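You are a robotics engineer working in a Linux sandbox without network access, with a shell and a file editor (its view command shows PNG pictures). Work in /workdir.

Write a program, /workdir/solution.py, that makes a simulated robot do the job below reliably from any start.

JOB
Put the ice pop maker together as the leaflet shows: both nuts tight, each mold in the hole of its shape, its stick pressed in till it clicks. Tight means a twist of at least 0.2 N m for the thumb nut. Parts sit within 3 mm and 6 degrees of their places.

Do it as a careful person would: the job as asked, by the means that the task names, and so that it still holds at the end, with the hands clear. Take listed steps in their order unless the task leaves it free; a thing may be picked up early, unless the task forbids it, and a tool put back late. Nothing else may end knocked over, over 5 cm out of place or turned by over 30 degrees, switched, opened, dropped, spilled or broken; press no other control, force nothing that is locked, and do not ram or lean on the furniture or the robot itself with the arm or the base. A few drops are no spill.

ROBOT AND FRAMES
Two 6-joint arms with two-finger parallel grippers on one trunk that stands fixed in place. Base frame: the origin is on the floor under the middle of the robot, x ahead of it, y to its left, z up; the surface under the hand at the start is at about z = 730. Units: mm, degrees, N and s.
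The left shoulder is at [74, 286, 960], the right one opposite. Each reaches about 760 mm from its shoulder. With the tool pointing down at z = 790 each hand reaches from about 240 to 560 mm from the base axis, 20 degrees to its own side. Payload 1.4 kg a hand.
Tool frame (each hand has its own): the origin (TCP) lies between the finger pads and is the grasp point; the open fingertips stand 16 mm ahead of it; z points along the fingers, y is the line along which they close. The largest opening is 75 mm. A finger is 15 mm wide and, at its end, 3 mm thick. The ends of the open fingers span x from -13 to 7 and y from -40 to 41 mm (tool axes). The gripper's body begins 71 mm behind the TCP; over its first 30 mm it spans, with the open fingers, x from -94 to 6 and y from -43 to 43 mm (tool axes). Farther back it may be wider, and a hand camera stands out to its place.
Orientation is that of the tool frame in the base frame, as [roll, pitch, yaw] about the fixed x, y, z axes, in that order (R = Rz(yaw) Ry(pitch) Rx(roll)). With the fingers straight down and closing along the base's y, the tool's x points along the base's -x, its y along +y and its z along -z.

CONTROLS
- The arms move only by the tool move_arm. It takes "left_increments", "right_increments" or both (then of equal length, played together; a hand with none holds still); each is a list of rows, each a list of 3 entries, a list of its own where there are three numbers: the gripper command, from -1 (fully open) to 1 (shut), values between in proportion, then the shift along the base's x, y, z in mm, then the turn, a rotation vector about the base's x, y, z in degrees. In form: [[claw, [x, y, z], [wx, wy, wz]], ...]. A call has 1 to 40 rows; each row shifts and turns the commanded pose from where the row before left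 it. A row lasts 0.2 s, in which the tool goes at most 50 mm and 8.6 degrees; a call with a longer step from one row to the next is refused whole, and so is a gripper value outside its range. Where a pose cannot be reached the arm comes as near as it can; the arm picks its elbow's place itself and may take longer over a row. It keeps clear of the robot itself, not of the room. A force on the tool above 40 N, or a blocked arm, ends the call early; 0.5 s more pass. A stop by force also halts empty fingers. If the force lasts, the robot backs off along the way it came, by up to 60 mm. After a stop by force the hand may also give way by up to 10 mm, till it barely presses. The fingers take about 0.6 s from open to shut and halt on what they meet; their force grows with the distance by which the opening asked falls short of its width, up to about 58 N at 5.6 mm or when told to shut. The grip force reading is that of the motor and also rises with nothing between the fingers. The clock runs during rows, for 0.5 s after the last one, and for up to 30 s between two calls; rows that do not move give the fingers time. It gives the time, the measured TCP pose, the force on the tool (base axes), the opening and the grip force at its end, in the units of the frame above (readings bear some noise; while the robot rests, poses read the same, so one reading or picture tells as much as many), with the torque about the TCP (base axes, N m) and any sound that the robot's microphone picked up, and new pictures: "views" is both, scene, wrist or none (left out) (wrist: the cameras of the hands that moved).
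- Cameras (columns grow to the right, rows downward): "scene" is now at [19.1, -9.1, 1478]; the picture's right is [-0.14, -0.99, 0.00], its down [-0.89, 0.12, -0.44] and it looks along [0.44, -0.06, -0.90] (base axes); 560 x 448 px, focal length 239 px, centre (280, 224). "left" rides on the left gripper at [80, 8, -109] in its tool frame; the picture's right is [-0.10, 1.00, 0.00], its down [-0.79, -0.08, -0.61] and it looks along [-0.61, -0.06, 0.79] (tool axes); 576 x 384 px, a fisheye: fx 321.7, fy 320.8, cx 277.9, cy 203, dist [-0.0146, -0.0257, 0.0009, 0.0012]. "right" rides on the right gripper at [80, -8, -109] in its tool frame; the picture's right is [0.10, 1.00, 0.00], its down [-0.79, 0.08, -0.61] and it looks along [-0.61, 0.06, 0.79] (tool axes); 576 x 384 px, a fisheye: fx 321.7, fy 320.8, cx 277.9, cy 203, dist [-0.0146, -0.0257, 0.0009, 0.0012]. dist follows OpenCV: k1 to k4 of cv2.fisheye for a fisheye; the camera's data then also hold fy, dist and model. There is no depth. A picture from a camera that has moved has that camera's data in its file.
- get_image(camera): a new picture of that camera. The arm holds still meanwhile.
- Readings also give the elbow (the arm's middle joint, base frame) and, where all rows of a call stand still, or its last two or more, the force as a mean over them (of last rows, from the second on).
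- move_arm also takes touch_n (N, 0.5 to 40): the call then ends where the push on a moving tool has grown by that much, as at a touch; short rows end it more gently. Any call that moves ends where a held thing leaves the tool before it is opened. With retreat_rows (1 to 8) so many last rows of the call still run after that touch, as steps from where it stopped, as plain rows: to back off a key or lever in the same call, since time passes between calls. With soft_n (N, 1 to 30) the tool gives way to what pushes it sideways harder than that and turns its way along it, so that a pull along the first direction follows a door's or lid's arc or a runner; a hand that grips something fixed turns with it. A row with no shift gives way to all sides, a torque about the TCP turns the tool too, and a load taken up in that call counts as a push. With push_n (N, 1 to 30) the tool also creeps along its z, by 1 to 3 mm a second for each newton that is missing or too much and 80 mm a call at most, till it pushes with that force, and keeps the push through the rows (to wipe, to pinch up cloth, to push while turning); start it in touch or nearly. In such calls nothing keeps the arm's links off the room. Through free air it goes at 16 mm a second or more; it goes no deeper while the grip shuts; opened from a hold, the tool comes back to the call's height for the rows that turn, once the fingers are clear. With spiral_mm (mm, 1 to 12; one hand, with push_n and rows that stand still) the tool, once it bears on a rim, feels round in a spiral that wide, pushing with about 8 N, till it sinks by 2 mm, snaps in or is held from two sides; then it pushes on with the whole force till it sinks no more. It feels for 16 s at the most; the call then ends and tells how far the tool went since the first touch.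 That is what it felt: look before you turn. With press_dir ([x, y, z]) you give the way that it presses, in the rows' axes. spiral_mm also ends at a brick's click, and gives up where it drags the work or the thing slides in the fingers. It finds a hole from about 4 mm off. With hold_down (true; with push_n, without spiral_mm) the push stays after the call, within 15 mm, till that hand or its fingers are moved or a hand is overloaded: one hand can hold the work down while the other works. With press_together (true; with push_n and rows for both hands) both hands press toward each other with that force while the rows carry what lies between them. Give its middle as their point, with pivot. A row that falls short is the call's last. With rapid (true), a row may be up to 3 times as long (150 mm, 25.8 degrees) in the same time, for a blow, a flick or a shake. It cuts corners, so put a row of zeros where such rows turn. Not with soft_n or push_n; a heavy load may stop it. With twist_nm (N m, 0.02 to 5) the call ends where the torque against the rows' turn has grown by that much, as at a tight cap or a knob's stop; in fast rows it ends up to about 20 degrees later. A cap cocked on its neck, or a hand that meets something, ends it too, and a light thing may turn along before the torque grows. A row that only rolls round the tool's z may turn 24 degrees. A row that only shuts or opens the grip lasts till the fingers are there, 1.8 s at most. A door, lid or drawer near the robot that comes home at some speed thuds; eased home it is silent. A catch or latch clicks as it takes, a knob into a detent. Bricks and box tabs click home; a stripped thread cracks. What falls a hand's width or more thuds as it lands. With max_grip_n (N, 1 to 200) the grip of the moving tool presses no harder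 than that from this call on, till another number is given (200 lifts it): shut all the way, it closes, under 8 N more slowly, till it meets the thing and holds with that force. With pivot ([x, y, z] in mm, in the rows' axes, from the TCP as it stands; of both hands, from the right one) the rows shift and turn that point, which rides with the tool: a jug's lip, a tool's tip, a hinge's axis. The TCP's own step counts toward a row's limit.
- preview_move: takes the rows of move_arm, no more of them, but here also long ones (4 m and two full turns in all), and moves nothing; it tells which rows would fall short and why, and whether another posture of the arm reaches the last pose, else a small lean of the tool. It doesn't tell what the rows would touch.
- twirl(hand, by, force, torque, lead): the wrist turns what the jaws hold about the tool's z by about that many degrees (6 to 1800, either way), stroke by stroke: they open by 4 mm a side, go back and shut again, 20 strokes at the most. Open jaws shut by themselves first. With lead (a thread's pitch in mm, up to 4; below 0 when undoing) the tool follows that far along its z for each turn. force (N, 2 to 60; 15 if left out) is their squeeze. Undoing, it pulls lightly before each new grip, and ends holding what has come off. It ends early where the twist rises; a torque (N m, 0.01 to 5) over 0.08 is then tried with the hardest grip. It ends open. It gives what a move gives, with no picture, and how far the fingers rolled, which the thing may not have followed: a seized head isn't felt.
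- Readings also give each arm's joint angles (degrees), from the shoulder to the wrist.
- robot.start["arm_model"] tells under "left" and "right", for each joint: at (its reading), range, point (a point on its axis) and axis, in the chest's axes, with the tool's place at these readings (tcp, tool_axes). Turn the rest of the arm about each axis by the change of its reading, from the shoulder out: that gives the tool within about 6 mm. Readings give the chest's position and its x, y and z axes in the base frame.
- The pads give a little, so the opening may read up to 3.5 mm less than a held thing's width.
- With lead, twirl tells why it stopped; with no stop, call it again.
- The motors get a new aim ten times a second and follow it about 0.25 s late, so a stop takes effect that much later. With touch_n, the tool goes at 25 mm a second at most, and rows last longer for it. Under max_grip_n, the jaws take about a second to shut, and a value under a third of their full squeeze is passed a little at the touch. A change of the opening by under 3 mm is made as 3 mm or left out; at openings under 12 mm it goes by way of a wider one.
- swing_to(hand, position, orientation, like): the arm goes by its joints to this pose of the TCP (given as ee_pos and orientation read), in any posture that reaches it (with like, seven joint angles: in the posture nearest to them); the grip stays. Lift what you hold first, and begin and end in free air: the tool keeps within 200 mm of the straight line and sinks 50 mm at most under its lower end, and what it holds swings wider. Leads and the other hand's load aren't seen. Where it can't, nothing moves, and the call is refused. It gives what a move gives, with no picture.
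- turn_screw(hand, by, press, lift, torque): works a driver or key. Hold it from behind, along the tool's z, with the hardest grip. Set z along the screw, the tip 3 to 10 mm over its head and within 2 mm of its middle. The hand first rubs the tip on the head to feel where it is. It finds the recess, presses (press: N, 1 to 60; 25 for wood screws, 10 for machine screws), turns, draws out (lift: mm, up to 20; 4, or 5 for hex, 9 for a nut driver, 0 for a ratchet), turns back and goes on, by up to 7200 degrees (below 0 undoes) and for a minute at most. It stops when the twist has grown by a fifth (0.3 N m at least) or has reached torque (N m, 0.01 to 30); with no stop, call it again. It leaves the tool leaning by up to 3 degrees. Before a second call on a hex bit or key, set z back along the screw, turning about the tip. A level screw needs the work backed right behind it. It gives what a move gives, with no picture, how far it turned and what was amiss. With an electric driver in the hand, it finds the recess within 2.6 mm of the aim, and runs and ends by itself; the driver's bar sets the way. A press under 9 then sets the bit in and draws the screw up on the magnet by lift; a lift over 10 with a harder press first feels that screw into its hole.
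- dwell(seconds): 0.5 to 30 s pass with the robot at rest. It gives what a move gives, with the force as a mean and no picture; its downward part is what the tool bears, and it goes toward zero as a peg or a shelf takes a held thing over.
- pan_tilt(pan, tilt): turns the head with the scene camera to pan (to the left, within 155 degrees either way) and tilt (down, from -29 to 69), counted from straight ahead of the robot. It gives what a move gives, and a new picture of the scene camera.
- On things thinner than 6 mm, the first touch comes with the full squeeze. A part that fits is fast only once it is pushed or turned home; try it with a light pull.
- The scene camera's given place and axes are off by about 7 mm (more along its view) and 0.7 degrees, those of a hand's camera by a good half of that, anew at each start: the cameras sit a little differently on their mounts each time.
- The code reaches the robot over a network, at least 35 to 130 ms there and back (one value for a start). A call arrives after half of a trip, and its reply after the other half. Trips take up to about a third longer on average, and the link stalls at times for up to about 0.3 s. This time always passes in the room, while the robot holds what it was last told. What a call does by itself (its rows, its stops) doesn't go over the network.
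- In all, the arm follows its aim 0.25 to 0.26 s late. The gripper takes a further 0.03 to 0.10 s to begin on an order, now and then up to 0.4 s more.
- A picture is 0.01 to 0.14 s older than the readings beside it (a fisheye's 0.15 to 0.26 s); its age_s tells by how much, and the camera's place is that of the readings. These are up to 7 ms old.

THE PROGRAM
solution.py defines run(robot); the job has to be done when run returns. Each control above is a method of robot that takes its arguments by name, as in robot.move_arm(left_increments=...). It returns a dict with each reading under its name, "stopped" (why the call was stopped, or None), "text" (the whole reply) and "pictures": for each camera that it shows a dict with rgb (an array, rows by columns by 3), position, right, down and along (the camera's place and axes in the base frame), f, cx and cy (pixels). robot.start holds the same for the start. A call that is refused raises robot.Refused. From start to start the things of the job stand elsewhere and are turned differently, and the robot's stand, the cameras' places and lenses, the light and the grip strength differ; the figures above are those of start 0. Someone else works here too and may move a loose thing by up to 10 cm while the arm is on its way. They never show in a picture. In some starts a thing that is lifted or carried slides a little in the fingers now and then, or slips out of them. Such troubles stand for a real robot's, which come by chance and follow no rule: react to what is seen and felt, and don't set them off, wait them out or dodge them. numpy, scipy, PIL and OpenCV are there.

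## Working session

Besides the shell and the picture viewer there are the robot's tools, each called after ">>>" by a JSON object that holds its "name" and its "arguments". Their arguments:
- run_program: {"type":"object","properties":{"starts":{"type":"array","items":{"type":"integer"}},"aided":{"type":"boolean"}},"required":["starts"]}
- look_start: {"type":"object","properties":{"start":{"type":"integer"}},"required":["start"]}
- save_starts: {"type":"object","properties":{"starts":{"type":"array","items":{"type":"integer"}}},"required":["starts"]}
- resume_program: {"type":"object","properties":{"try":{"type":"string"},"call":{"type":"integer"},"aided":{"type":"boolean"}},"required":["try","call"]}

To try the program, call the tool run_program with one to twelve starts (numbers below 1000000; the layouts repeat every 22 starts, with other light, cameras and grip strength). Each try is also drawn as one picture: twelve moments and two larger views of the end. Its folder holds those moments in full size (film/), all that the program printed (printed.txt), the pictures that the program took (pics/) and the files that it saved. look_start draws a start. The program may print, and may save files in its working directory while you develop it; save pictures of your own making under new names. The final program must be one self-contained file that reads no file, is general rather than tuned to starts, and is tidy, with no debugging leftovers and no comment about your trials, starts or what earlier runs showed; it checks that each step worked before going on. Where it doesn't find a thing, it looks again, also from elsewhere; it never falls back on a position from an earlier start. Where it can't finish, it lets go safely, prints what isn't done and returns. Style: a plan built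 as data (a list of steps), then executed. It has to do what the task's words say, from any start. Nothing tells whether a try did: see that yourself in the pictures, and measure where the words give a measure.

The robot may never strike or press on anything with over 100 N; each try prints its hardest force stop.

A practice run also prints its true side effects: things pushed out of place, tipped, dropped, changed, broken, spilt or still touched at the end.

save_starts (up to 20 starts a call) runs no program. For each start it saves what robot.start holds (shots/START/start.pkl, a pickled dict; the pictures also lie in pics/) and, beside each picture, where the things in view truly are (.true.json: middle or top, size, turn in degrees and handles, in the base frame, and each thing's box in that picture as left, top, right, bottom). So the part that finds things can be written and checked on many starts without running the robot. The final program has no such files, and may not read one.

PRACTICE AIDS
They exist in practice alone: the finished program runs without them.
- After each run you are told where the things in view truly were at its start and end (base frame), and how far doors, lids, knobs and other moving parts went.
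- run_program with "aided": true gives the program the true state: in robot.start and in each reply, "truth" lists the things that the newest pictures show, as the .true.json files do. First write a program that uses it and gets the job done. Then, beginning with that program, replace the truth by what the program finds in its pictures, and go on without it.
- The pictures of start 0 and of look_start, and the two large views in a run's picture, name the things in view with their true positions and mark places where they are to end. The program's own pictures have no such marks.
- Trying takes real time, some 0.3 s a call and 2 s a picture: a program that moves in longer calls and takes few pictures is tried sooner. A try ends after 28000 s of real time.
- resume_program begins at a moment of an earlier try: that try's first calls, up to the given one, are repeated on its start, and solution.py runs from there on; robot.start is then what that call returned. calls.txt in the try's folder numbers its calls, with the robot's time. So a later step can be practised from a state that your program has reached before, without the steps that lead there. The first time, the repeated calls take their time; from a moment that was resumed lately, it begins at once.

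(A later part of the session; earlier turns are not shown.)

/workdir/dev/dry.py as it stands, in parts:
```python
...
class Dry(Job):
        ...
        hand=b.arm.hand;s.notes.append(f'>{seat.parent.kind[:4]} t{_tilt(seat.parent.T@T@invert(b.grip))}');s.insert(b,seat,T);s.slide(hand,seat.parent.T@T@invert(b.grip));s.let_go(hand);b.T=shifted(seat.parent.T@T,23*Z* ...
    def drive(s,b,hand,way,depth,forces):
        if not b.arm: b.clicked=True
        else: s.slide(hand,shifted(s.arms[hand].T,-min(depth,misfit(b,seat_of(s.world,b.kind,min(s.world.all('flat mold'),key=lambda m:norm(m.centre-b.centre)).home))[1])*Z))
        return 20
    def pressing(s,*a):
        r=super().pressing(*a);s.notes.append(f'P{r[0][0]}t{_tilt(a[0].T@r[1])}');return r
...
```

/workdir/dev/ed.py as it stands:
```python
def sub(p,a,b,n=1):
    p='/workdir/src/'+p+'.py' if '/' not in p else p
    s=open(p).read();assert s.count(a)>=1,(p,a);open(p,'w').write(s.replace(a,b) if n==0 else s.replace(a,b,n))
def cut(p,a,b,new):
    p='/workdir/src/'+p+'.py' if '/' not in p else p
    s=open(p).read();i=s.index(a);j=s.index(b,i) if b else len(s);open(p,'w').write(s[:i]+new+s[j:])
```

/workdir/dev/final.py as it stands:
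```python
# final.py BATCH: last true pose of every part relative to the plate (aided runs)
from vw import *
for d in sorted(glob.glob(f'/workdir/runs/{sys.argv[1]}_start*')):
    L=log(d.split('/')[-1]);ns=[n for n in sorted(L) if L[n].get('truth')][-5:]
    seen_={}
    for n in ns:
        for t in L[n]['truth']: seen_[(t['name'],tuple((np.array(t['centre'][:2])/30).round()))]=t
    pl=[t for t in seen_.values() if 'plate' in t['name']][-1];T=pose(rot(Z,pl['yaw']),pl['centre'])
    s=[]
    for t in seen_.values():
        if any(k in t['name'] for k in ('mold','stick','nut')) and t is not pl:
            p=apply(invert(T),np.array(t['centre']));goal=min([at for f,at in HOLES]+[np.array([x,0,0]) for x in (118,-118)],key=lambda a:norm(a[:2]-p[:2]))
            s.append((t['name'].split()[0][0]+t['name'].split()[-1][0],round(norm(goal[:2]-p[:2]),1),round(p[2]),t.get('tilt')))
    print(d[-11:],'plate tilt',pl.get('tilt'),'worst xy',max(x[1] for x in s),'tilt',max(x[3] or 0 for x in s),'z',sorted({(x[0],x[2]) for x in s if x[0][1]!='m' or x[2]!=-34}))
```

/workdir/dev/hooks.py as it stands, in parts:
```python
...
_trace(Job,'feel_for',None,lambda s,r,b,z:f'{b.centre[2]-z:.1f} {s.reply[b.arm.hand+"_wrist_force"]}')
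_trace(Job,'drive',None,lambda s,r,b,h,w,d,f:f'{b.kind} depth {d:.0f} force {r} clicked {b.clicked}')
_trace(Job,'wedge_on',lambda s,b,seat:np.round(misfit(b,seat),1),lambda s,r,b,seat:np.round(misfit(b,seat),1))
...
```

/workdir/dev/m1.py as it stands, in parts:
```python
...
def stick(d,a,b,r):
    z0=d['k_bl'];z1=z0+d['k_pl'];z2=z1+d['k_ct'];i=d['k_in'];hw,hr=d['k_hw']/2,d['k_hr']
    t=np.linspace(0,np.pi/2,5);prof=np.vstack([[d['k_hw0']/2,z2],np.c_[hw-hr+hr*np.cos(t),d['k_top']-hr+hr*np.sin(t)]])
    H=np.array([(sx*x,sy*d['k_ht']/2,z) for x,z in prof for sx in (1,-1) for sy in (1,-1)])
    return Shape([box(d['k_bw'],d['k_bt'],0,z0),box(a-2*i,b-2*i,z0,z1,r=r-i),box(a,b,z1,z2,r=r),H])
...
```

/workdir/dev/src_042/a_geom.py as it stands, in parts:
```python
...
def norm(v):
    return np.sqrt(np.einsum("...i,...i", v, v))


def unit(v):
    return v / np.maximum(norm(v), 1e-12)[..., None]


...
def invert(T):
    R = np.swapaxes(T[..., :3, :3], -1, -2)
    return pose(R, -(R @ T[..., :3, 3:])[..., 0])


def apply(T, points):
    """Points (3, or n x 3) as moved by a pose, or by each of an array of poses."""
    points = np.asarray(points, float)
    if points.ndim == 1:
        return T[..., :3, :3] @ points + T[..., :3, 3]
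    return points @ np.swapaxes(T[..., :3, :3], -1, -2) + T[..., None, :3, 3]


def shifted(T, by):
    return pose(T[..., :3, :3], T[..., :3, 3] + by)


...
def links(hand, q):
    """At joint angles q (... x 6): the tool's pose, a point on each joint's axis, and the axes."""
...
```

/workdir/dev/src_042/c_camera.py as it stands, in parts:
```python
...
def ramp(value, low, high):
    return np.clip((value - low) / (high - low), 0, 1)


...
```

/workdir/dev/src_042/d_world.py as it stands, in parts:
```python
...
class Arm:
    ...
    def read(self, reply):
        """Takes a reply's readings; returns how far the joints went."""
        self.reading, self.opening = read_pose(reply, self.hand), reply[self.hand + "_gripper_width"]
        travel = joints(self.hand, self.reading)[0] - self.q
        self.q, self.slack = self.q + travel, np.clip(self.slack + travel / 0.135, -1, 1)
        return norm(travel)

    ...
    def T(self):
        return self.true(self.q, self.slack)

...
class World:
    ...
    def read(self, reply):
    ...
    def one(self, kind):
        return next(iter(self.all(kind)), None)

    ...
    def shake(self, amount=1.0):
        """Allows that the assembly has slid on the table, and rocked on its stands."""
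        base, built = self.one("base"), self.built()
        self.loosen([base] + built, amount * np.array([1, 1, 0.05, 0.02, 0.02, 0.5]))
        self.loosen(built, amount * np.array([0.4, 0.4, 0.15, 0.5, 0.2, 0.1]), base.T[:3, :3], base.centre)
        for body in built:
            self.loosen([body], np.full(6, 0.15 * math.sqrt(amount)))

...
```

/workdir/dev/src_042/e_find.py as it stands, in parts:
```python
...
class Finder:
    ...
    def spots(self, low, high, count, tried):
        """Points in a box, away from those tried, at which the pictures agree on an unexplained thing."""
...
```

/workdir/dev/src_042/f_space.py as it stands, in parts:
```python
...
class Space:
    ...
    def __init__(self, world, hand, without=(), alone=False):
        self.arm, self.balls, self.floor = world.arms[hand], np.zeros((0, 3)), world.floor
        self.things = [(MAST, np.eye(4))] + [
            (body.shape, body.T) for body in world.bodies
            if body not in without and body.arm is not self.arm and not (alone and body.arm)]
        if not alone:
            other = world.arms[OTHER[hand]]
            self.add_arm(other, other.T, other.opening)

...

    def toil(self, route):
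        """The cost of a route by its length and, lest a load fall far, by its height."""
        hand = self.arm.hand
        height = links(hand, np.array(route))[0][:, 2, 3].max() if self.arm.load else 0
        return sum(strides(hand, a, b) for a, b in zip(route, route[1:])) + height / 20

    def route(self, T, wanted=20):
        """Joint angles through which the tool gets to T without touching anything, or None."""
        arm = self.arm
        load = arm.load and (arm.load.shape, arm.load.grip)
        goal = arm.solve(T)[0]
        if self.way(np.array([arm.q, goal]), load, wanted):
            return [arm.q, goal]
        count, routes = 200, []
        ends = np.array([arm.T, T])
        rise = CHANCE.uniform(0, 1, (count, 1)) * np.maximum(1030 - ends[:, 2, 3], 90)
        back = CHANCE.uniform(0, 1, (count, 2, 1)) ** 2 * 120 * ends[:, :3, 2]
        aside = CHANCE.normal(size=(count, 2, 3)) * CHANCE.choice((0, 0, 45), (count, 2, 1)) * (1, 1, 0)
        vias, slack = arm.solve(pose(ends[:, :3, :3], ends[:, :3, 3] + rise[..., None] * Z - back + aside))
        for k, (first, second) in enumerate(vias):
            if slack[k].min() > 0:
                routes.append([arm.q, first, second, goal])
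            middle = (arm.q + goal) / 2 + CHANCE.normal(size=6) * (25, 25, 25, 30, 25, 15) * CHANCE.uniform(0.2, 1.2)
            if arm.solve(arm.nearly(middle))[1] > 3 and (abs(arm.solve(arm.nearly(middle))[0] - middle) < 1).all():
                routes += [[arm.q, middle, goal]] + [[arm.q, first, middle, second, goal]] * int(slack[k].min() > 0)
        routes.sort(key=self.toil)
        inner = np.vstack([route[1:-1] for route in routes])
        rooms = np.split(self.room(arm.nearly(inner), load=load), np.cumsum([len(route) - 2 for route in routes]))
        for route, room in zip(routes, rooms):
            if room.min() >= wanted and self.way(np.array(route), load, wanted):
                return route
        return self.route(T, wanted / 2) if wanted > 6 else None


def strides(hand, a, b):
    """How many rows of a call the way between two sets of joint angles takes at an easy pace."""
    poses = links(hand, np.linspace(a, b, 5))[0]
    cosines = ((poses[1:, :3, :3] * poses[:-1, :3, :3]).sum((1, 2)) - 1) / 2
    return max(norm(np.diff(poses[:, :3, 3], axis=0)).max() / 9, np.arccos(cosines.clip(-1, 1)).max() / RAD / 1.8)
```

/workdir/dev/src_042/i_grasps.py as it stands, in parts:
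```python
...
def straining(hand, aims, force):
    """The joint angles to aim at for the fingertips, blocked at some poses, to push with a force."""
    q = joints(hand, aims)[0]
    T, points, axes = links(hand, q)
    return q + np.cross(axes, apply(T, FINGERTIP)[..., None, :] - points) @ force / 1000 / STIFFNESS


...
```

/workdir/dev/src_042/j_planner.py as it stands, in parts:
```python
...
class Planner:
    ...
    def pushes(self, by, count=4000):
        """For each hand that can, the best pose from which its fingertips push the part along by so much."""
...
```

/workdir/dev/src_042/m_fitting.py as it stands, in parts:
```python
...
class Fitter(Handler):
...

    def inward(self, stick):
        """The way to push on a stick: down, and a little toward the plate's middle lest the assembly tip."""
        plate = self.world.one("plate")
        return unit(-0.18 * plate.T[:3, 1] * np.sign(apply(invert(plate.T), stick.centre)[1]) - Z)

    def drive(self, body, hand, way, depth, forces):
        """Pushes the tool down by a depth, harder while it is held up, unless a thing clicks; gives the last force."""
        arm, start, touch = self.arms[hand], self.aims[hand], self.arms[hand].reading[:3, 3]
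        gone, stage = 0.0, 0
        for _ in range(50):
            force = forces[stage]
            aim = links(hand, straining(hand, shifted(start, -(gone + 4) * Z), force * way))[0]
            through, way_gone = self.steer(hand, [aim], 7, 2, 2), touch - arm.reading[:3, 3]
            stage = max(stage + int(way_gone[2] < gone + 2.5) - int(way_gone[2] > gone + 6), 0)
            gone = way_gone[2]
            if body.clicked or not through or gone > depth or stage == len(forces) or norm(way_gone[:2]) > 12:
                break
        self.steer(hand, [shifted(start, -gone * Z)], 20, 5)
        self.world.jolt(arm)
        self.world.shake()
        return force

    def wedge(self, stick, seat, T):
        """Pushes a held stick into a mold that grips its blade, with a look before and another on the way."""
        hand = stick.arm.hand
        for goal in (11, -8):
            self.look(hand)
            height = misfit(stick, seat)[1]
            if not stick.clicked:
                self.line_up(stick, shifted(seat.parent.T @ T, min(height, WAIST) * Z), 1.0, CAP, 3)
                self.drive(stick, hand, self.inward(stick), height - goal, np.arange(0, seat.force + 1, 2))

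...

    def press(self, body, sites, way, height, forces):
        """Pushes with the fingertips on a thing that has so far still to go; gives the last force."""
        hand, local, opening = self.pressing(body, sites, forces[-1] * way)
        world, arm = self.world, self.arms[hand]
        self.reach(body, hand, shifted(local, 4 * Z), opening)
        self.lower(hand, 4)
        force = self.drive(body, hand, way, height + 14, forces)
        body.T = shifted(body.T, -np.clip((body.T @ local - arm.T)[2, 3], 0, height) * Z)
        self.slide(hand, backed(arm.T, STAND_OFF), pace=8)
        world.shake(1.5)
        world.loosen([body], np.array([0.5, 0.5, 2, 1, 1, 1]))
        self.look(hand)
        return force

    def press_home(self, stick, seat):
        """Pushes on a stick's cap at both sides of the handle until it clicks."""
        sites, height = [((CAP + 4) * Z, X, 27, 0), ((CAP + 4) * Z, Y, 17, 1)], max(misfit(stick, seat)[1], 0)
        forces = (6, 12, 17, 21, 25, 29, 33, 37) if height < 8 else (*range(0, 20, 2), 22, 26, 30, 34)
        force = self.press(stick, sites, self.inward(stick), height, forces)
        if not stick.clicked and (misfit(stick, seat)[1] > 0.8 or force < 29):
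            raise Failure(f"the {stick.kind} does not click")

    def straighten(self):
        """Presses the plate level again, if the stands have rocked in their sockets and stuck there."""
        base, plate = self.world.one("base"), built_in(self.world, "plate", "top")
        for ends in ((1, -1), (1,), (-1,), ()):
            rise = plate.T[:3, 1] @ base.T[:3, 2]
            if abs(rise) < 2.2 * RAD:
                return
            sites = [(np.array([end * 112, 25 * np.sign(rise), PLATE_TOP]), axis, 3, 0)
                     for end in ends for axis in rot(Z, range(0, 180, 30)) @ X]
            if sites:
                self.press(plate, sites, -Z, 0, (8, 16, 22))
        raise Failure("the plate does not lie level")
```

```bash
cd /workdir; for d in runs/041_start* runs/040_start*; do echo -n "$(basename $d): "; awk '/^== /{s=$6" "$7} /pressing ->/{t=$4" "$5} /insert t/{t="ins "$3} /wedge_on \[/{t="won"} /stopped:/{if(s~/far|near/&&s!~/mold/)printf "STOP "} /drive ->/{if(s~/^far/)printf "%s[%s F%s %s] ",substr(s,5,1),t,$(NF-2),substr($NF,1,1)}' $d/out.txt | cut -c1-230; echo; done | grep -v '^$'
```

```text
041_start46: r[right t7 F21 T] s[right t10 F25 T] f[ins t29 F14 F] f[ins t29 F14 T] 
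041_start50: r[right t12 F25 T] s[right t15 F17 T] f[ins t29 F16 T] 
041_start51: STOP r[right t19 F25 T] s[right t11 F25 T] f[ins t14 F0 F] f[ins t14 F26 F] f[right t11 F21 T] 
041_start59: r[right t4 F25 T] s[right t5 F21 T] f[ins t44 F14 F] STOP f[ins t44 F18 F] f[right t12 F29 T] 
041_start61: r[right t6 F21 T] s[right t11 F21 T] f[ins t29 F22 F] f[ins t29 F14 T] 
041_start62: STOP r[right t10 F25 T] s[right t20 F21 T] f[ins t44 F2 F] STOP f[ins t44 F16 F] f[left t16 F12 T] 
041_start63: r[right t15 F17 T] s[right t21 F25 T] f[ins t44 F2 F] STOP f[ins t44 F16 F] f[left t17 F17 T] 
041_start64: r[right t5 F25 T] s[right t5 F29 T] f[ins t14 F16 F] f[ins t14 F18 T] 
041_start65: r[right t10 F25 T] s[right t11 F21 T] f[ins t30 F16 F] f[ins t30 F18 T] 
041_start78: r[right t11 F21 T] s[right t11 F25 T] f[ins t29 F24 F] f[ins t29 F22 T] 
041_start89: r[right t9 F21 T] s[right t15 F21 T] f[ins t30 F18 F] f[ins t30 F20 T] 
041_start91: s[right t11 F22 F] r[right t10 F17 T] s[right t11 F17 T] f[ins t29 F14 F] f[ins t29 F16 T] 
040_start44: r[right t10 F21 T] s[right t10 F21 T] f[ins t30 F6 F] f[ins t30 F26 F] STOP f[left t21 F29 T] 
040_start48: r[right t16 F21 T] s[right t21 F21 T] f[ins t45 F0 F] STOP f[ins t45 F18 T] 
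040_start49: r[right t12 F17 T] s[right t20 F21 T] f[ins t31 F14 F] f[ins t31 F16 T] 
040_start53: r[right t9 F21 T] s[right t15 F25 T] f[ins t29 F18 F] f[ins t29 F14 T] 
040_start54: r[right t7 F25 T] s[right t10 F17 T] f[ins t29 F20 F] f[ins t29 F20 T] r[right t10 F29 F] 
040_start55: r[right t20 F21 T] s[right t9 F22 F] s[left t15 F21 T] f[ins t31 F4 F] f[ins t31 F20 T] 
040_start57: r[right t11 F21 T] s[right t11 F25 T] f[ins t29 F14 F] f[ins t29 F12 T] 
040_start58: r[right t20 F17 T] s[left t21 F17 T] f[ins t45 F20 F] f[ins t45 F24 F] f[left t16 F17 T] 
040_start60: r[right t6 F25 T] s[right t5 F17 T] f[ins t15 F0 F] f[ins t15 F12 T] 
040_start62: r[right t15 F25 T] s[right t21 F21 T] STOP f[ins t45 F16 F] STOP f[ins t45 F16 F] f[left t17 F16 F] STOP f[left t14 F30 F] STOP f[left t15 F30 F] STOP f[left t16 F30 F] STOP f[left t16 F30 F] STOP f[left t31 F26 F] STOP f[left t15
040_start65: 
040_start78: 
```

```bash
cd /workdir; cat > solution.py <<'EOF'
def run(robot):
    s=robot.start
    print({k:s[k] for k in ('time','stopped','right_ee_pos','right_orientation','right_gripper_width','heard') if k in s})
    print([(x['name'],x['centre']) for x in s.get('truth') or [] if 'stand' in x['name']])
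EOF
sed -n '80,93p' runs/042_start101/calls.txt | tr '\n' ';'
```

```text
80 193.6 s move_arm;81 194.7 s move_arm;82 196.1 s move_arm;83 197.2 s move_arm;84 198.5 s move_arm;85 199.4 s move_arm;86 208.8 s move_arm;87 209.7 s move_arm;88 211.0 s move_arm;89 212.3 s move_arm;90 217.8 s move_arm;91 219.2 s move_arm;92 220.4 s pan_tilt;93 226.6 s move_arm;
```

>>> {"name": "resume_program", "arguments": {"try": "042_start101", "call": 86, "aided": true}}

```text
start 101: the program ran to its end; ended at 209 s after 0 calls; force stops 0; side effects: pop stand on the floor; picture: runs/046_start101/film.png
truly, at the start (base frame, mm): freezer base middle [540.0, -65.0, 747.0], turned -90.0 degrees; end stand middle [490.0, -450.0, 782.0], turned -90.0 degrees; end stand middle [585.0, -450.0, 782.0], turned -90.0 degrees; mold plate middle [487.0, 313.0, 761.0], turned 0.0 degrees; round mold middle [398.0, 202.0, 782.0], turned 0.0 degrees; round mold middle [423.0, 130.0, 782.0], turned -105.0 degrees; square mold middle [488.0, 203.0, 782.0], turned 0.0 degrees; square mold middle [488.0, 141.0, 782.0], turned 0.0 degrees; flat mold middle [578.0, 203.0, 782.0], turned 0.0 degrees; flat mold middle [578.0, 141.0, 782.0], turned 0.0 degrees; thumb nut middle [376.0, -408.0, 747.0], turned -139.0 degrees; thumb nut middle [427.0, -479.0, 747.0], turned 95.0 degrees; round pop stick middle [490.0, -280.0, 800.0], turned -90.0 degrees; round pop stick middle [294.0, -244.0, 754.0], turned -166.0 degrees; square pop stick middle [565.0, -355.0, 800.0], turned -90.0 degrees; square pop stick middle [315.0, -313.0, 753.0], turned 154.0 degrees
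truly, at the end (base frame, mm): freezer base middle [446.0, -61.0, 747.0], turned -88.0 degrees; end stand middle [313.0, -315.0, 29.0], turned -137.0 degrees; end stand middle [585.0, -450.0, 782.0], turned -90.0 degrees; mold plate middle [487.0, 313.0, 761.0], turned 0.0 degrees; round mold middle [398.0, 202.0, 782.0], turned 0.0 degrees; round mold middle [423.0, 130.0, 782.0], turned -105.0 degrees; square mold middle [488.0, 203.0, 782.0], turned 0.0 degrees; square mold middle [488.0, 141.0, 782.0], turned 0.0 degrees; flat mold middle [578.0, 203.0, 782.0], turned 0.0 degrees; flat mold middle [578.0, 141.0, 782.0], turned 0.0 degrees; thumb nut middle [376.0, -408.0, 747.0], turned -139.0 degrees; round pop stick middle [490.0, -280.0, 800.0], turned -90.0 degrees; round pop stick middle [294.0, -244.0, 754.0], turned -166.0 degrees; square pop stick middle [565.0, -355.0, 800.0], turned -90.0 degrees; square pop stick middle [315.0, -313.0, 753.0], turned 154.0 degrees; flat pop stick middle [565.0, -280.0, 800.0], turned -90.0 degrees
{'time': 208.8, 'stopped': 'stopped in row 24 (right hand): the held thing left the tool; the commanded pose is now the measured one', 'right_ee_pos': [372.3, -4.0, 921.4], 'right_orientation': [175.6, 30.7, 179.0], 'right_gripper_width': 0.0, 'heard': 'thud, thud, thud'}
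[('end stand', [305.0, -279.0, 33.0]), ('end stand', [585.0, -450.0, 782.0])]
```

```bash
cd /workdir; cp dev/clean_042.py solution.py
```

```text
(no output)
```

```bash
cd /workdir; grep -l "slipped\|left the tool" runs/0[234]*/out.txt runs/042*/printed.txt 2>/dev/null | while read f; do echo "$f: $(grep -h 'slipped' $f | head -3 | cut -c1-110 | tr '\n' '|') => $(grep -h 'Not done\|assembled' $f | cut -c1-50)"; done; ls -d runs/0[234]*/ | wc -l; sed -n 175,262p src/j_planner.py
```

```text
runs/028_start1/out.txt: place near round mold, attempt 1: the round mold has slipped out of the left hand| => 
runs/029_start16/out.txt: While recovering: the square stick has slipped out of the right hand| => 
runs/029_start6/out.txt: While recovering: the round stick has slipped out of the right hand| => 
runs/030_start16/out.txt:  => 
runs/030_start8/out.txt:  => 
runs/035_start34/out.txt: place near square mold, attempt 2: the square mold has slipped out of the right hand| => 
runs/038_start27/out.txt: screw left nut, attempt 1: the nut has slipped out of the right hand| => 
runs/040_start62/out.txt:  => 
runs/040_start65/out.txt: While recovering: the nut has slipped out of the right hand| => 
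runs/040_start78/out.txt: screw left nut, attempt 1: the nut has slipped out of the right hand| => 
runs/041_start51/out.txt:  => 
runs/041_start62/out.txt: place near round mold, attempt 2: the round mold has slipped out of the left hand| => 
runs/042_start101/printed.txt: place left stand, attempt 1: the stand has slipped out of the right hand| => Not done: place right stand; place top plate; scre
112

    def crowding(self, hold):
        """The cost of each grasp while another hand has this hold."""
        key = hold.T.tobytes()
        if key not in self.sharing:
            room = sharing(self.body.kind, hold.T, hold.width)
            self.sharing[key] = np.where(room > 3, 3 * ramp(room, 16, 3) ** 2, np.inf)
        return self.sharing[key]

    def meeting(self, giver, taker):
        """A pose of the part in the air at which two hands can both hold it."""
        R, near = Rotation.random(5000, CHANCE).as_matrix(), max(self.world.table[0, 0] + 60, 310)
        spots = CHANCE.uniform((near, -130, 880), (max(near + 90, 470), 130, 1060), (len(R), 3))
        poses = pose(R, spots - R @ self.body.shape.centre)
        slack = np.min([self.world.arms[hold.hand].solve(backed(poses @ hold.T, distance))[1]
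                        for hold in (giver, taker) for distance in (0, STAND_OFF)], 0)
        order = np.argsort(poses[:, 2, 3] / 100 + 3 * ramp(slack, 30, 8) + 99 * (slack < 8))[:60]
        poses = poses[order[slack[order] > 8]]
        for hold, distance in itertools.product((giver, taker), (0, STAND_OFF)):
            if len(poses):
                load = (self.body.shape, invert(hold.T)) if distance == 0 else None
                poses = poses[self.spaces[hold.hand].room(backed(poses @ hold.T, distance), hold.width + 20, load) > 20]
        for T in poses[:12]:
            arms = [self.world.arms[hold.hand] for hold in (giver, taker)]
            space = Space(self.world, taker.hand, self.world.bodies, alone=True)
            space.add_arm(arms[0], T @ giver.T, giver.width + AJAR)
            ends = np.array([backed(T @ taker.T, distance) for distance in (0, STAND_OFF)])
            balls = [arm.balls(arm.solve(T @ hold.T)[0]) for arm, hold in zip(arms, (giver, taker))]
            if space.room(ends, taker.width + AJAR).min() > 2 and cdist(*balls).min() > 2 * ARM_BALL + 25:
                return T
        return None

    @functools.lru_cache(maxsize=4)
    def shelves(self, leans):
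        """Poses at which the part can rest free on the table, a board or the rack; without leans, as it is held."""
        world, shape = self.world, self.body.shape
        rack, board, plate = (world.one(kind) for kind in ("rack", "board", "plate"))
        areas = [(rack.T, (-150, 150), (200, 500), 0), (board.T, (-120, -115), (120, 115), BOARD_TOP),
                 (rack.T, (-120, -110), (120, 110), BOARD_TOP)]
        if shape.radius < 20:
            areas += [(rack.T, (-95, -5), (95, 110), RACK_TOP)]
            areas += [(plate.T, (x - 15, -4), (x + 15, 4), PLATE_TOP) for x in (-70, 70) if plate]
        spots = np.vstack([apply(T, CHANCE.uniform((*low, z), (*high, z), (300, 3))) for T, low, high, z in areas])
        spots = spots[(cdist(spots, apply(rack.T, RACK_HOLES)).min(1) > 16) & (spots[:, 0] > world.table[0, 0] + 40)]
        R = self.body.T[:3, :3]
        if leans:
            R = rot(Y, CHANCE.choice(leans, len(spots))) @ rot(Z, 90 * CHANCE.integers(4, size=len(spots)))
        R = rot(Z, CHANCE.uniform(0, 360, len(spots))) @ R
        poses = pose(R, spots - (R @ shape.centre) * (1, 1, 0) - (R[:, 2] @ shape.corners.T).min(1)[:, None] * Z)
        poses = poses[self.free(shifted(poses, 15 * Z)) > 13.5]
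        return poses[(self.free(shifted(poses, 30 * Z)) > 25) & (self.free(shifted(poses, 90 * Z)) > 25)]

    def shelf(self, *holds, leans=(0,)):
        """A pose at which the part can be put down with one hold and taken up with the next."""
        poses, costs = self.shelves(leans), 0
        for hold in holds:
            if len(poses):
                tools = poses @ hold.T
                stages = [tools, backed(tools, 25), backed(tools, STAND_OFF), shifted(tools, 40 * Z)]
                own = hardship(self.spaces[hold.hand], stages, np.full(len(poses), hold.width + 20))
                poses, costs = poses[np.isfinite(own)], (costs + own)[np.isfinite(own)]
        return poses[costs.argmin()] if len(poses) else None

    def resting_place(self, hold):
        """A pose at which the part can be put down with a hold: upright if it may be, else as it may lie."""
        rests = RESTS[family(self.body.kind)]
        places = (self.shelf(hold, leans=leans) for leans in (rests[:1], rests, ()))
        return next((T for T in places if T is not None), None)

    def chains(self, firsts, seat):
        """Orders of holds that may lead to the seat: cost, holds, and how each passes to the next."""
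        every, stands = self.every, family(self.body.kind) in ("mold", "nut")
        floor = Shape("wood", [slab(900, 900, -50, 0)], step=900)
        seating = {hand: self.seatings(hand, every, seat)[0] for hand in HANDS}
        lasts = [hold for hand in HANDS for hold in self.holds(hand, seating[hand], 8)]
        for first in firsts:
            taker = OTHER[first.hand]
            for last in self.holds(taker, seating[taker] + self.crowding(first), 4):
                yield first.cost + REGRASP + last.cost, (first, last), "over"
            upright = stands and hand_room(first.T[None], first.width + AJAR, [(floor, np.eye(4))])[0] > 1.5
            for last in lasts:
                if upright:
                    yield first.cost + REGRASP - 0.5 + last.cost, (first, last), "shelf"
                if last.hand == first.hand:
                    for middle in self.holds(taker, every.costs + self.crowding(first) + self.crowding(last), 2):
                        yield first.cost + 2 * REGRASP + middle.cost + last.cost, (first, middle, last), "over"

    def held(self):
```

```bash
cd /workdir; ls runs/042_start107/pics | grep png | sort -n | awk -F_ '$1+0>40 && $1+0<=420' | sed 's/.png//' | tr '\n' ' '; python3 dev/cs.py 042_start107 0.6 5 100-330
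```

```text
051_left 056_right 067_right 070_right 081_right 085_right 092_right 095_right 109_right 130_right 146_right 159_right 178_right 192_right 207_right 226_right 244_right 260_right 280_right 295_right 297_left 300_right 306_right 309_right 318_right 320_right 330_right 344_right 346_right 354_right 356_right 371_right 385_right 397_right 401_left 410_left 412_left 
```

View /workdir/v/a.png

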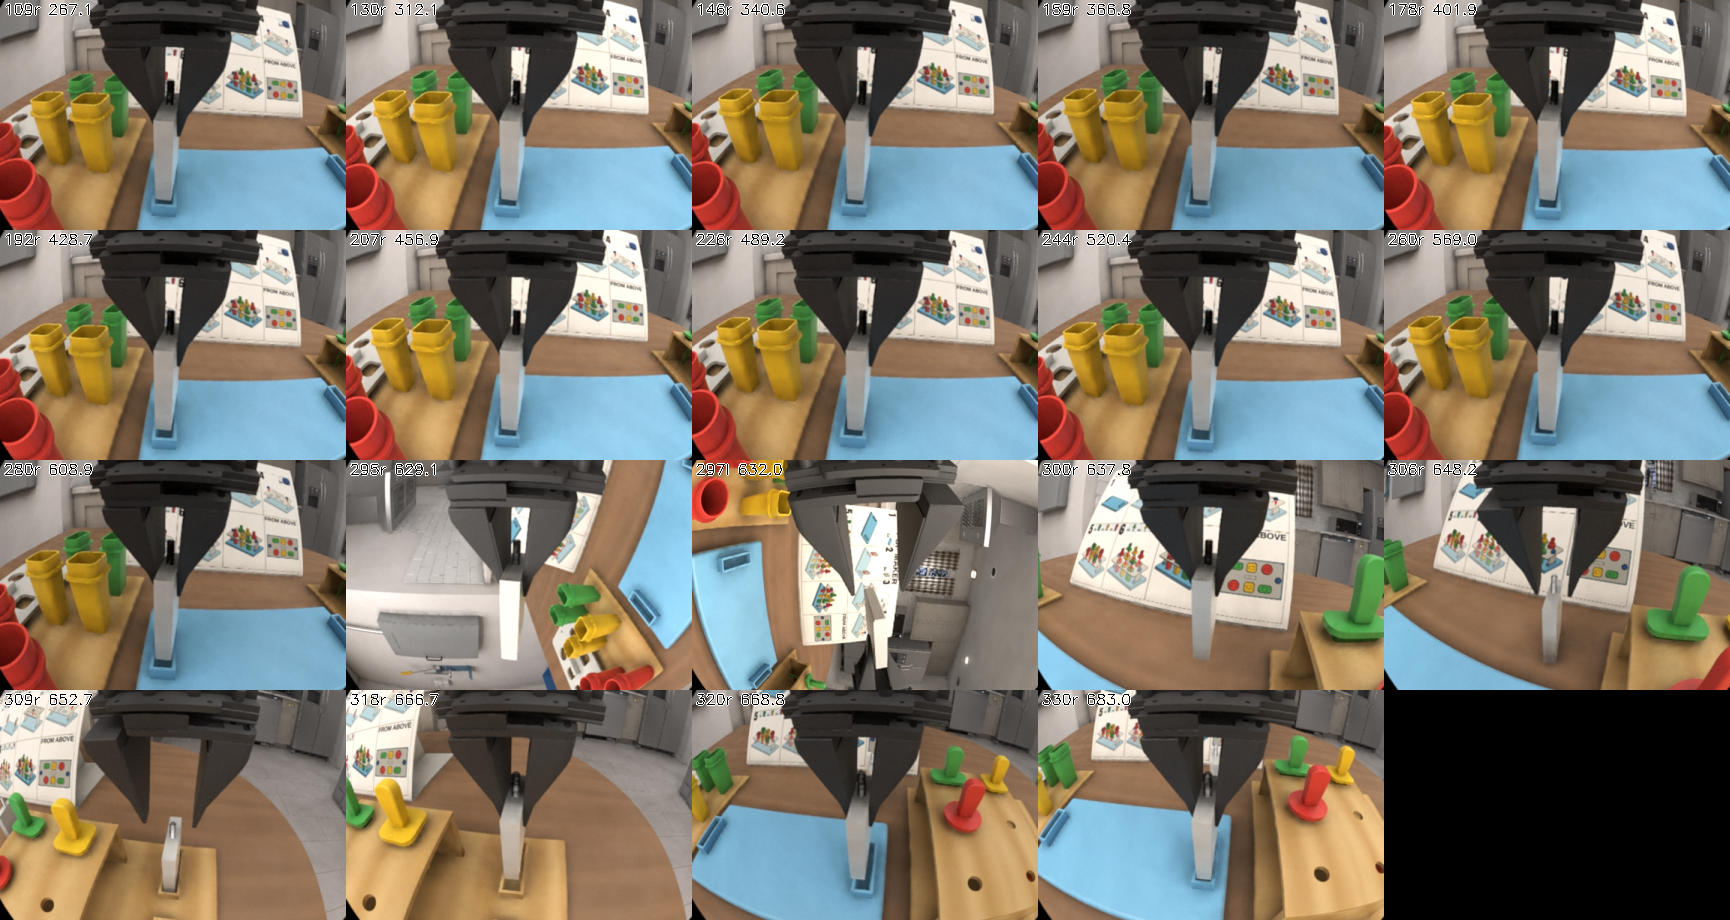

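```bash
cd /workdir; cat src/k_seats.py; cd dev; python3 final.py 041 | cut -c1-260
```

```text
# ------------------------------------------------------------------ where the parts belong

NUT_STARTS, NUT_ENDS, NUT_PINCH = STUD_TOP - 6.5, STAND_TOP + PLATE_TOP, 90.0
WAIST = 42.0  # A flat mold grips the blade of a stick that has less than so far still to go.
TOWARD = {"left": Y, "right": -Y, "far": X, "near": -X}


def turned(at, turns):
    return pose(rot(Z, turns), at)


def farthest(body, points, where):
    """Of some points in a thing's frame, the one that lies most to a side of the table."""
    return max(points, key=lambda point: apply(body.T, point) @ TOWARD[where])


def built_in(world, kind, where):
    for body in world.all(kind):
        if body.home == where:
            return body
    raise Failure(f"the {where} {kind} is not in its place")


def sweep(world, hand, stand):
    """The tool's poses, 4 degrees apart, through which a hand can turn a nut clockwise on a stand."""
    poses = stand.T @ turned((0, 0, NUT_PINCH), -np.arange(0, 720, 4)) @ pose(DOWN, -DOWN @ PAD)
    space = Space(world, hand, alone=True)
    free = (space.arm.solve(poses)[1] > 6) & (space.arm.solve(shifted(poses, 30 * Z))[1] > 2)
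    free &= space.room(poses, 40.0) > 3
    runs = [list(run) for is_free, run in itertools.groupby(range(len(poses)), free.__getitem__) if is_free]
    return poses[max(runs, key=len, default=[])]


def seat_of(world, kind, where):
    form, base = kind.split()[0], world.one("base")
    if kind == "stand":
        at = farthest(base, [(end * STUD_X, 0, SOCKET_FLOOR) for end in (1, -1)], where)
        return Seat(base, turned(at, (0, 180)), [(SOCKET_TOP - SOCKET_FLOOR, 0.7)], 50)
    if kind == "plate":
        return Seat(base, turned((0, 0, SOCKET_FLOOR + STAND_TOP), (0, 180)), [(STUD_TOP - STAND_TOP, 0.7)], 50)
    if kind == "nut":
        stand = built_in(world, "stand", where)
        spans = {hand: len(sweep(world, hand, stand)) for hand in HANDS}
        hands = [hand for hand in HANDS if spans[hand] >= np.clip(max(spans.values()), 15, 35)]
        return Seat(stand, turned(NUT_STARTS * Z, range(0, 360, 30)), [(STUD_TOP - NUT_STARTS, 0.7)], 6, hands)
    plate = built_in(world, "plate", "top")
    if family(kind) == "mold":
        at = farthest(plate, [at for hole, at in HOLES if hole == form], where) + (PLATE_TOP - COLLAR) * Z
        turns = range(0, 360, {"round": 30, "square": 90, "flat": 180}[form])
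        return Seat(plate, turned(at, turns), [(COLLAR, 1.5), (14, 1.0)], 62)
    mold = built_in(world, form + " mold", where)
    lengthwise = azimuth(mold.T[:3, :3].T @ plate.T[:3, 0])
    turn_by = lengthwise if form == "round" else 90 * round(lengthwise / 90)
    poses = turned((MOLD_TOP - CAP) * Z, (turn_by, turn_by + 180))
    if form == "flat":
        return Seat(mold, poses, [(CAP, 1.5)], 50, force=26)
    return Seat(mold, poses, [(CAP, 1.5), (CAP - PLUG + 1, 0.9)], 80)


def rack_seats(world):
    """The holes of the rack in which no stick stands, the nearest first."""
    rack = world.one("rack")
    caps = [apply(stick.T, PLUG * Z) for stick in world.all("stick")]
    return [Seat(rack, turned(at - PLUG * Z, range(0, 360, 30)), [(PLUG, 1.0)], 95)
            for at in RACK_HOLES if all(norm(cap - apply(rack.T, at)) > 25 for cap in caps)]


def misfit(body, seat):
    """How far a part's middle lies beside and over its place in a seat, and how much it leans there."""
    T = invert(seat.parent.T) @ body.T
    off = apply(T, body.shape.centre) - apply(seat.poses[0], body.shape.centre)
    return norm(off[:2]), off[2], angle(T[:3, 2], Z)


def sits(body, seat, margin=1.0):
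    beside, over, lean = misfit(body, seat)
    heights = {"stand": (-4, 4), "nut": (NUT_ENDS - NUT_STARTS, 0), "stick": (0, WAIST if seat.force else 2)}
    if seat.force and over > CAP - PLUG:  # Held by its blade alone, a stick can lean far.
        margin *= 3
    lowest, highest = heights.get(family(body.kind), (0, 0))
    return beside < 6 * margin and lowest - 3 * margin < over < highest + 2.5 * margin and lean < 6 * margin
041_start46 plate tilt 0 worst xy 1.0 tilt 0 z [('rs', 3), ('ss', 3), ('tn', 3)]
041_start50 plate tilt 0 worst xy 1.9 tilt 0 z [('rs', 3), ('ss', 3), ('tn', 3)]
041_start51 plate tilt 0 worst xy 2.2 tilt 0 z [('fs', 3), ('rs', 3), ('ss', 3), ('tn', 3)]
041_start59 plate tilt 0 worst xy 2.0 tilt 0 z [('rs', 3), ('ss', 3), ('tn', 3)]
041_start61 plate tilt 0 worst xy 1.4 tilt 0 z [('rs', 3), ('ss', 3), ('tn', 3)]
041_start62 plate tilt 0 worst xy 2.0 tilt 0 z [('fs', 3), ('rs', 3), ('ss', 3), ('tn', 3)]
041_start63 plate tilt 0 worst xy 1.8 tilt 0 z [('rs', 3), ('ss', 3), ('tn', 3)]
041_start64 plate tilt 0 worst xy 1.4 tilt 0 z [('rs', 3), ('ss', 3), ('tn', 3)]
041_start65 plate tilt 0 worst xy 1.8 tilt 0 z [('rs', 3), ('ss', 3), ('tn', 3)]
041_start78 plate tilt 0 worst xy 1.9 tilt 1 z [('fs', 3), ('rs', 3), ('ss', 3), ('tn', 3)]
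041_start89 plate tilt 0 worst xy 1.7 tilt 0 z [('rs', 3), ('ss', 3), ('tn', 3)]
041_start91 plate tilt 0 worst xy 1.8 tilt 1 z [('fs', 3), ('rs', 3), ('ss', 3), ('tn', 3)]
```

```bash
cd /workdir/dev; cat > t123.py <<'EOF'
# yaw of seated round sticks against the plate, over time
import pickle,glob,sys,os
for d in sorted(glob.glob(f'../runs/{sys.argv[1]}*')):
    if not os.path.exists(d+'/log.pkl'): continue
    f=open(d+'/log.pkl','rb');hist={}
    while True:
        try: n,name,k,o=pickle.load(f)
        except Exception: break
        t=o.get('truth') or [];p=[x for x in t if x['name']=='mold plate']
        if p: plate=p[0]
        for x in t:
            if x['name']=='round pop stick' and plate['centre'][2]>820 and 830<x['centre'][2]<842 and x['tilt']<7 and abs(x['centre'][1]-plate['centre'][1])<80:
                h=hist.setdefault('far' if x['centre'][0]>plate['centre'][0] else 'near',[]);v=round((x['yaw']-plate['yaw']+90)%180-90)
                if not h or abs(h[-1][1]-v)>1: h.append((n,v))
    print(d[-8:],hist)
EOF
python3 t123.py 041;python3 t123.py 040
```

```text
_start46 {'far': [(599, 0)], 'near': [(769, -1)]}
_start50 {'far': [(740, 0)], 'near': [(896, 1)]}
_start51 {'far': [(624, 0)], 'near': [(965, -1)]}
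_start59 {'far': [(475, 1)], 'near': [(669, 0)]}
_start61 {'far': [(598, 0)], 'near': [(790, 0)]}
_start62 {'far': [(580, 1)], 'near': [(770, 1)]}
_start63 {'far': [(582, 0)], 'near': [(774, 0)]}
_start64 {'far': [(913, 1), (919, -1)], 'near': [(1120, 0)]}
_start65 {'far': [(558, 0)], 'near': [(739, 0)]}
_start78 {'far': [(600, -1), (708, -3)], 'near': [(798, 0)]}
_start89 {'far': [(564, 0), (673, -8)], 'near': [(734, 1)]}
_start91 {'far': [(953, 0)], 'near': [(1128, 0)]}
_start44 {'far': [(567, -2), (667, -7)], 'near': [(768, 1)]}
_start48 {'far': [(622, 0)], 'near': [(790, 0)]}
_start49 {'far': [(605, -1)], 'near': [(771, 0)]}
_start53 {'far': [(714, 0)], 'near': [(910, 0)]}
_start54 {'far': [(551, 0), (896, -86)], 'near': [(849, 25), (868, 30), (1107, 0)]}
_start55 {'far': [(634, 0), (866, -2)], 'near': [(852, 0)]}
_start57 {'far': [(585, -1)], 'near': [(766, -1)]}
_start58 {'far': [(661, 0), (763, -2), (804, -6)], 'near': [(847, 0)]}
_start60 {'far': [(637, 0)], 'near': [(837, 0)]}
_start62 {'far': [(570, 1), (1235, -14)], 'near': [(786, 0), (928, 3), (1084, 0), (1134, 5)]}
_start65 {}
_start78 {}
```

```bash
cd /workdir/dev; cat > t124.py <<'EOF'
# jumps in the yaw of seated round molds
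import pickle,glob,sys,os,re,collections
tot=collections.Counter()
for d in sorted(sum([glob.glob(f'../runs/{a}*') for a in sys.argv[1:]],[])):
    if not os.path.exists(d+'/log.pkl') or not os.path.exists(d+'/out.txt'): continue
    steps=[(int(m[1]),m[2]) for m in re.finditer(r'== \[(\d+)\] \S+ \S+ (.*) #',open(d+'/out.txt').read())]
    f=open(d+'/log.pkl','rb');last={};out=[];plate=None
    while True:
        try: n,name,k,o=pickle.load(f)
        except Exception: break
        t=o.get('truth') or [];p=[x for x in t if x['name']=='mold plate']
        if p: plate=p[0]
        for x in t:
            if plate and x['name']=='round mold' and plate['centre'][2]>820 and 794<x['centre'][2]<806 and x['tilt']<8 and abs(x['centre'][1]-plate['centre'][1])<80:
                key='far' if x['centre'][0]>plate['centre'][0] else 'near';v=x['yaw']-plate['yaw']
                step=[s for a,s in steps if a<n][-1]
                if key in last and abs((v-last[key][0]+180)%360-180)>2.5 and f'{key} round' not in step:
                    out.append(f'{key}@{last[key][1]}-{n} {step[:15]} {(v-last[key][0]+180)%360-180:.0f} t{last[key][2]}>{plate["tilt"]}');tot[key,step]+=1
                last[key]=v,n,plate['tilt']
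    print(d[-11:],'; '.join(out)[:400])
print(tot)
EOF
python3 t124.py 041 040 038 037 035
```

```text
037_start41 
037_start67 near@564-565 plug far round  3 t2>0; near@671-672 plug far flat s 5 t3>0
037_start69 
038_start24 
038_start26 near@680-681 plug far square 3 t5>0
038_start27 
038_start28 near@802-803 plug far flat s -8 t5>0; far@802-803 plug far flat s -4 t5>0
038_start29 
038_start30 
038_start32 
038_start33 
038_start40 
038_start42 near@1120-1121 plug far flat s -4 t3>0
040_start44 far@666-667 plug far flat s -5 t0>1
040_start48 
040_start49 
040_start53 
040_start54 near@550-551 plug far round  -4 t0>0; near@849-849 place far round 53 t4>4; near@849-850 place far round -53 t4>4; near@850-850 place far round 53 t4>4; near@850-851 place far round -53 t4>4; near@868-868 place far round 58 t4>4; near@868-869 place far round -58 t4>4; near@869-869 place far round 58 t4>4; near@869-870 place far round -58 t4>4
040_start55 near@653-654 plug far round  11 t0>0
040_start57 
040_start58 far@803-804 plug far flat s -5 t1>0; near@803-804 plug far flat s 11 t1>0
040_start60 
040_start62 near@730-731 plug far flat s 4 t0>0; near@927-928 plug far flat s 3 t0>0; near@1082-1084 plug far flat s -3 t0>0; near@1133-1134 plug far flat s 5 t0>0; far@1229-1235 plug far flat s -14 t3>0
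040_start65 
040_start78 
041_start46 
041_start50 
041_start51 near@626-627 plug far round  6 t0>0
041_start59 
041_start61 
041_start62 far@528-529 place near roun 5 t0>0
041_start63 
041_start64 
041_start65 
041_start78 far@465-466 place far flat  -5 t1>0; near@707-708 plug far flat s -10 t1>2
041_start89 far@672-673 plug far flat s -8 t4>0
041_start91 
Counter({('near', 'plug far flat stick'): 9, ('near', 'place far round mold'): 8, ('far', 'plug far flat stick'): 5, ('near', 'plug far round stick'): 4, ('near', 'plug far square stick'): 1, ('far', 'place near round mold'): 1, ('far', 'place far flat mold'): 1})
```

```bash
cd /workdir/dev; cat > t125.py <<'EOF'
# measured lean of the push (inward positive), tool's inward way, plate tilt at the top of each drive
import pickle,glob,sys,os,re,collections,numpy as np
R=collections.defaultdict(list)
for d in sorted(sum([glob.glob(f'../runs/{a}*') for a in sys.argv[1:]],[])):
    if not os.path.exists(d+'/log.pkl') or not os.path.exists(d+'/out.txt'): continue
    txt=open(d+'/out.txt').read()
    steps=[(int(m[1]),m[2]) for m in re.finditer(r'== \[(\d+)\] \S+ \S+ (.*) #',txt)]
    f=open(d+'/log.pkl','rb');L={}
    while True:
        try: n,name,k,o=pickle.load(f)
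        except Exception: break
        o.pop('pictures',0);L[n]=(k,o)
    for m in re.finditer(r'\[(\d+)\] drive -> (\w+) stick depth (\d+) force (\d+) clicked (\w+)',txt):
        n=int(m[1]);step=[s for a,s in steps if a<n][-1]
        if int(m[4])<12: continue
        h='left' if 'left_increments' in L[n][0] else 'right';sg=1 if 'far' in step else -1
        held=L[n][0][h+'_increments'][0][0]>.99
        a=n-1
        while np.sum([r[1] for r in L[a][0][h+'_increments']],0).round(1).tolist()!=[0,0,-4] and a>n-45: a-=1
        F=np.array([L[i][1][h+'_wrist_force'] for i in range(a,n)]);F=F[F[:,2]>9]
        if not len(F): continue
        tilt=max([x['tilt'] for i in range(a,n) for x in L[i][1]['truth'] if x['name']=='mold plate']+[0])
        R[step.split()[1],held].append((round(sg*F[:,0].sum()/F[:,2].sum(),2),round(sg*(L[a][1][h+'_ee_pos'][0]-L[n-1][1][h+'_ee_pos'][0]),1),tilt,m[5][0]))
for k,v in R.items():
    print(k,len(v),'lean',np.percentile([x[0] for x in v],(10,50,90)).round(2),'way',np.percentile([x[1] for x in v],(10,50,90)).round(1))
    print('   rocked',[(float(a),float(b),c) for a,b,c,_ in v if c>=2])
EOF
python3 t125.py 041 040 038
```

```text
Traceback (most recent call last):
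  File "/workdir/dev/t125.py", line 19, in <module>
    while np.sum([r[1] for r in L[a][0][h+'_increments']],0).round(1).tolist()!=[0,0,-4] and a>n-45: a-=1
                                ~~~~~~~^^^^^^^^^^^^^^^^^
KeyError: 'right_increments'
```

```bash
cd /workdir/dev; sed -i "s/while np.sum(\[r\[1\] for r in L\[a\]\[0\]\[h+'_increments'\]\],0).round(1).tolist()!=\[0,0,-4\] and a>n-45: a-=1/while h+'_increments' in L[a-1][0] and np.sum([r[1] for r in L[a][0][h+'_increments']],0).round(1).tolist()!=[0,0,-4] and a>n-45: a-=1/" t125.py; python3 t125.py 041 040 038
```

```text
('far', False) 87 lean [0.06 0.12 0.17] way [-0.4  6.2  8.5]
   rocked [(0.13, 0.8, 5), (0.11, -0.4, 5), (0.11, 3.7, 2), (0.1, 1.8, 3), (0.06, -157.9, 4), (0.11, -24.6, 5), (0.15, 2.2, 3), (0.08, -2.7, 2), (0.1, -0.7, 5), (0.14, -0.9, 5), (0.09, -0.4, 5)]
('far', True) 51 lean [0.04 0.11 0.15] way [0.9 4.  6.8]
   rocked [(0.1, 4.5, 2), (0.01, 0.3, 2), (0.12, 3.6, 5), (0.09, 1.7, 4), (0.11, 4.1, 5), (0.12, 4.9, 5), (0.13, 4.9, 3), (0.14, 5.2, 4), (0.07, 1.9, 4), (0.04, 4.4, 6), (0.1, -0.5, 2), (0.09, -1.6, 2), (0.13, 1.5, 4), (0.05, 2.7, 4), (0.09, 2.0, 6), (0.06, 4.8, 6), (0.07, 15.8, 4)]
('near', False) 61 lean [0.1  0.15 0.19] way [-2.4 -0.5  1.4]
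   rocked []
('near', True) 55 lean [0.09 0.13 0.18] way [-0.9  0.4  1.4]
   rocked []
```

```bash
cd /workdir/dev; cat > /tmp/e1.py <<'EOF'
from ed import *
sub('m_fitting','''    def inward(self, stick):
        """The way to push on a stick: down, and a little toward the plate's middle lest the assembly tip."""
        plate = self.world.one("plate")
        return unit(-0.18 * plate.T[:3, 1] * np.sign(apply(invert(plate.T), stick.centre)[1]) - Z)

    def drive(self, body, hand, way, depth, forces):
''','''    def pushes_on(self, stick, forces):
        """The pushes for a stick: down, and a little toward the plate's middle lest the assembly tip."""
        plate = self.world.one("plate")
        inward = -plate.T[:3, 1] * np.sign(apply(invert(plate.T), stick.centre)[1])
        # A loaded arm bends away from the robot, which takes something off a push toward it.
        extra = np.minimum(0.13 * np.array(forces), 2.3) * (inward[0] < 0) / (1 + self.whim)
        return np.outer(forces, unit(0.18 * inward - Z)) + np.outer(extra, inward)

    def drive(self, body, hand, depth, pushes):
''')
sub('m_fitting','''            force = forces[stage]
            aim = links(hand, straining(hand, shifted(start, -(gone + 4) * Z), force * way))[0]
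''','''            push = pushes[stage]
            aim = links(hand, straining(hand, shifted(start, -(gone + 4) * Z), push))[0]
''')
sub('m_fitting','stage == len(forces) or norm(way_gone[:2]) > 12:','stage == len(pushes) or norm(way_gone[:2]) > 14:')
sub('m_fitting','''        self.world.shake()
        return force
''','''        self.world.shake()
        return norm(push)
''')
sub('m_fitting','self.drive(stick, hand, self.inward(stick), height - goal, np.arange(0, seat.force + 1, 2))','self.drive(stick, hand, height - goal, self.pushes_on(stick, range(0, seat.force + 1, 2)))')
sub('m_fitting','def press(self, body, sites, way, height, forces):','def press(self, body, sites, height, pushes):')
sub('m_fitting','self.pressing(body, sites, forces[-1] * way)','self.pressing(body, sites, pushes[-1])')
sub('m_fitting','self.drive(body, hand, way, height + 14, forces)','self.drive(body, hand, height + 14, pushes)')
sub('m_fitting','self.press(stick, sites, self.inward(stick), height, forces)','self.press(stick, sites, height, self.pushes_on(stick, forces))')
sub('m_fitting','> 0.8 or force < 29):','> 0.8 or force < 28):')
sub('m_fitting','self.press(plate, sites, -Z, 0, (8, 16, 22))','self.press(plate, sites, 0, np.outer((8, 16, 22), -Z))')
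sub('f_space','''        self.arm, self.balls, self.floor = world.arms[hand], np.zeros((0, 3)), world.floor
''','''        self.arm, self.balls, self.floor, self.edge = world.arms[hand], np.zeros((0, 3)), world.floor, world.table[0, 0]
''')
cut('f_space','    def toil(self, route):','    def route(self, T','''    def toil(self, route):
        """The cost of a route by its length and, lest a load fall far, by its height and the table's edge."""
        hand = self.arm.hand
        lengths = np.array([strides(hand, a, b) for a, b in zip(route, route[1:])])
        if not self.arm.load:
            return lengths.sum()
        x, _, z = links(hand, np.linspace(route[:-1], route[1:], 5))[0][..., :3, 3].T
        return lengths @ (1 + (self.edge + 180 - x).clip(0).mean(1) / 30) + z.max() / 20

''')
sub('j_planner','''        order = np.argsort(poses[:, 2, 3] / 100 + 3 * ramp(slack, 30, 8) + 99 * (slack < 8))[:60]
''','''        risk = poses[:, 2, 3] / 100 + ramp(spots[:, 0] - self.world.table[0, 0], 160, 60)
        order = np.argsort(risk + 3 * ramp(slack, 30, 8) + 99 * (slack < 8))[:60]
''')
EOF
cat ed.py; PYTHONPATH=. python3 /tmp/e1.py; sed -n '/def toil/,/def route/p' ../src/f_space.py; grep -n "def ramp" -A3 ../src/a_geom.py
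sed -i "s/lambda s,r,b,h,w,d,f:f'{b.kind} depth {d:.0f} force {r} clicked/lambda s,r,b,h,d,f:f'{b.kind} depth {d:.0f} force {r:.0f} clicked/" hooks.py; sed -i 's/def drive(s,b,hand,way,depth,forces)/def drive(s,b,hand,depth,pushes)/' dry.py; awk 'length>120' ../src/*.py
```

```text
def sub(p,a,b,n=1):
    p='/workdir/src/'+p+'.py' if '/' not in p else p
    s=open(p).read();assert s.count(a)>=1,(p,a);open(p,'w').write(s.replace(a,b) if n==0 else s.replace(a,b,n))
def cut(p,a,b,new):
    p='/workdir/src/'+p+'.py' if '/' not in p else p
    s=open(p).read();i=s.index(a);j=s.index(b,i) if b else len(s);open(p,'w').write(s[:i]+new+s[j:])
    def toil(self, route):
        """The cost of a route by its length and, lest a load fall far, by its height and the table's edge."""
        hand = self.arm.hand
        lengths = np.array([strides(hand, a, b) for a, b in zip(route, route[1:])])
        if not self.arm.load:
            return lengths.sum()
        x, _, z = links(hand, np.linspace(route[:-1], route[1:], 5))[0][..., :3, 3].T
        return lengths @ (1 + (self.edge + 180 - x).clip(0).mean(1) / 30) + z.max() / 20

    def route(self, T, wanted=20):
```

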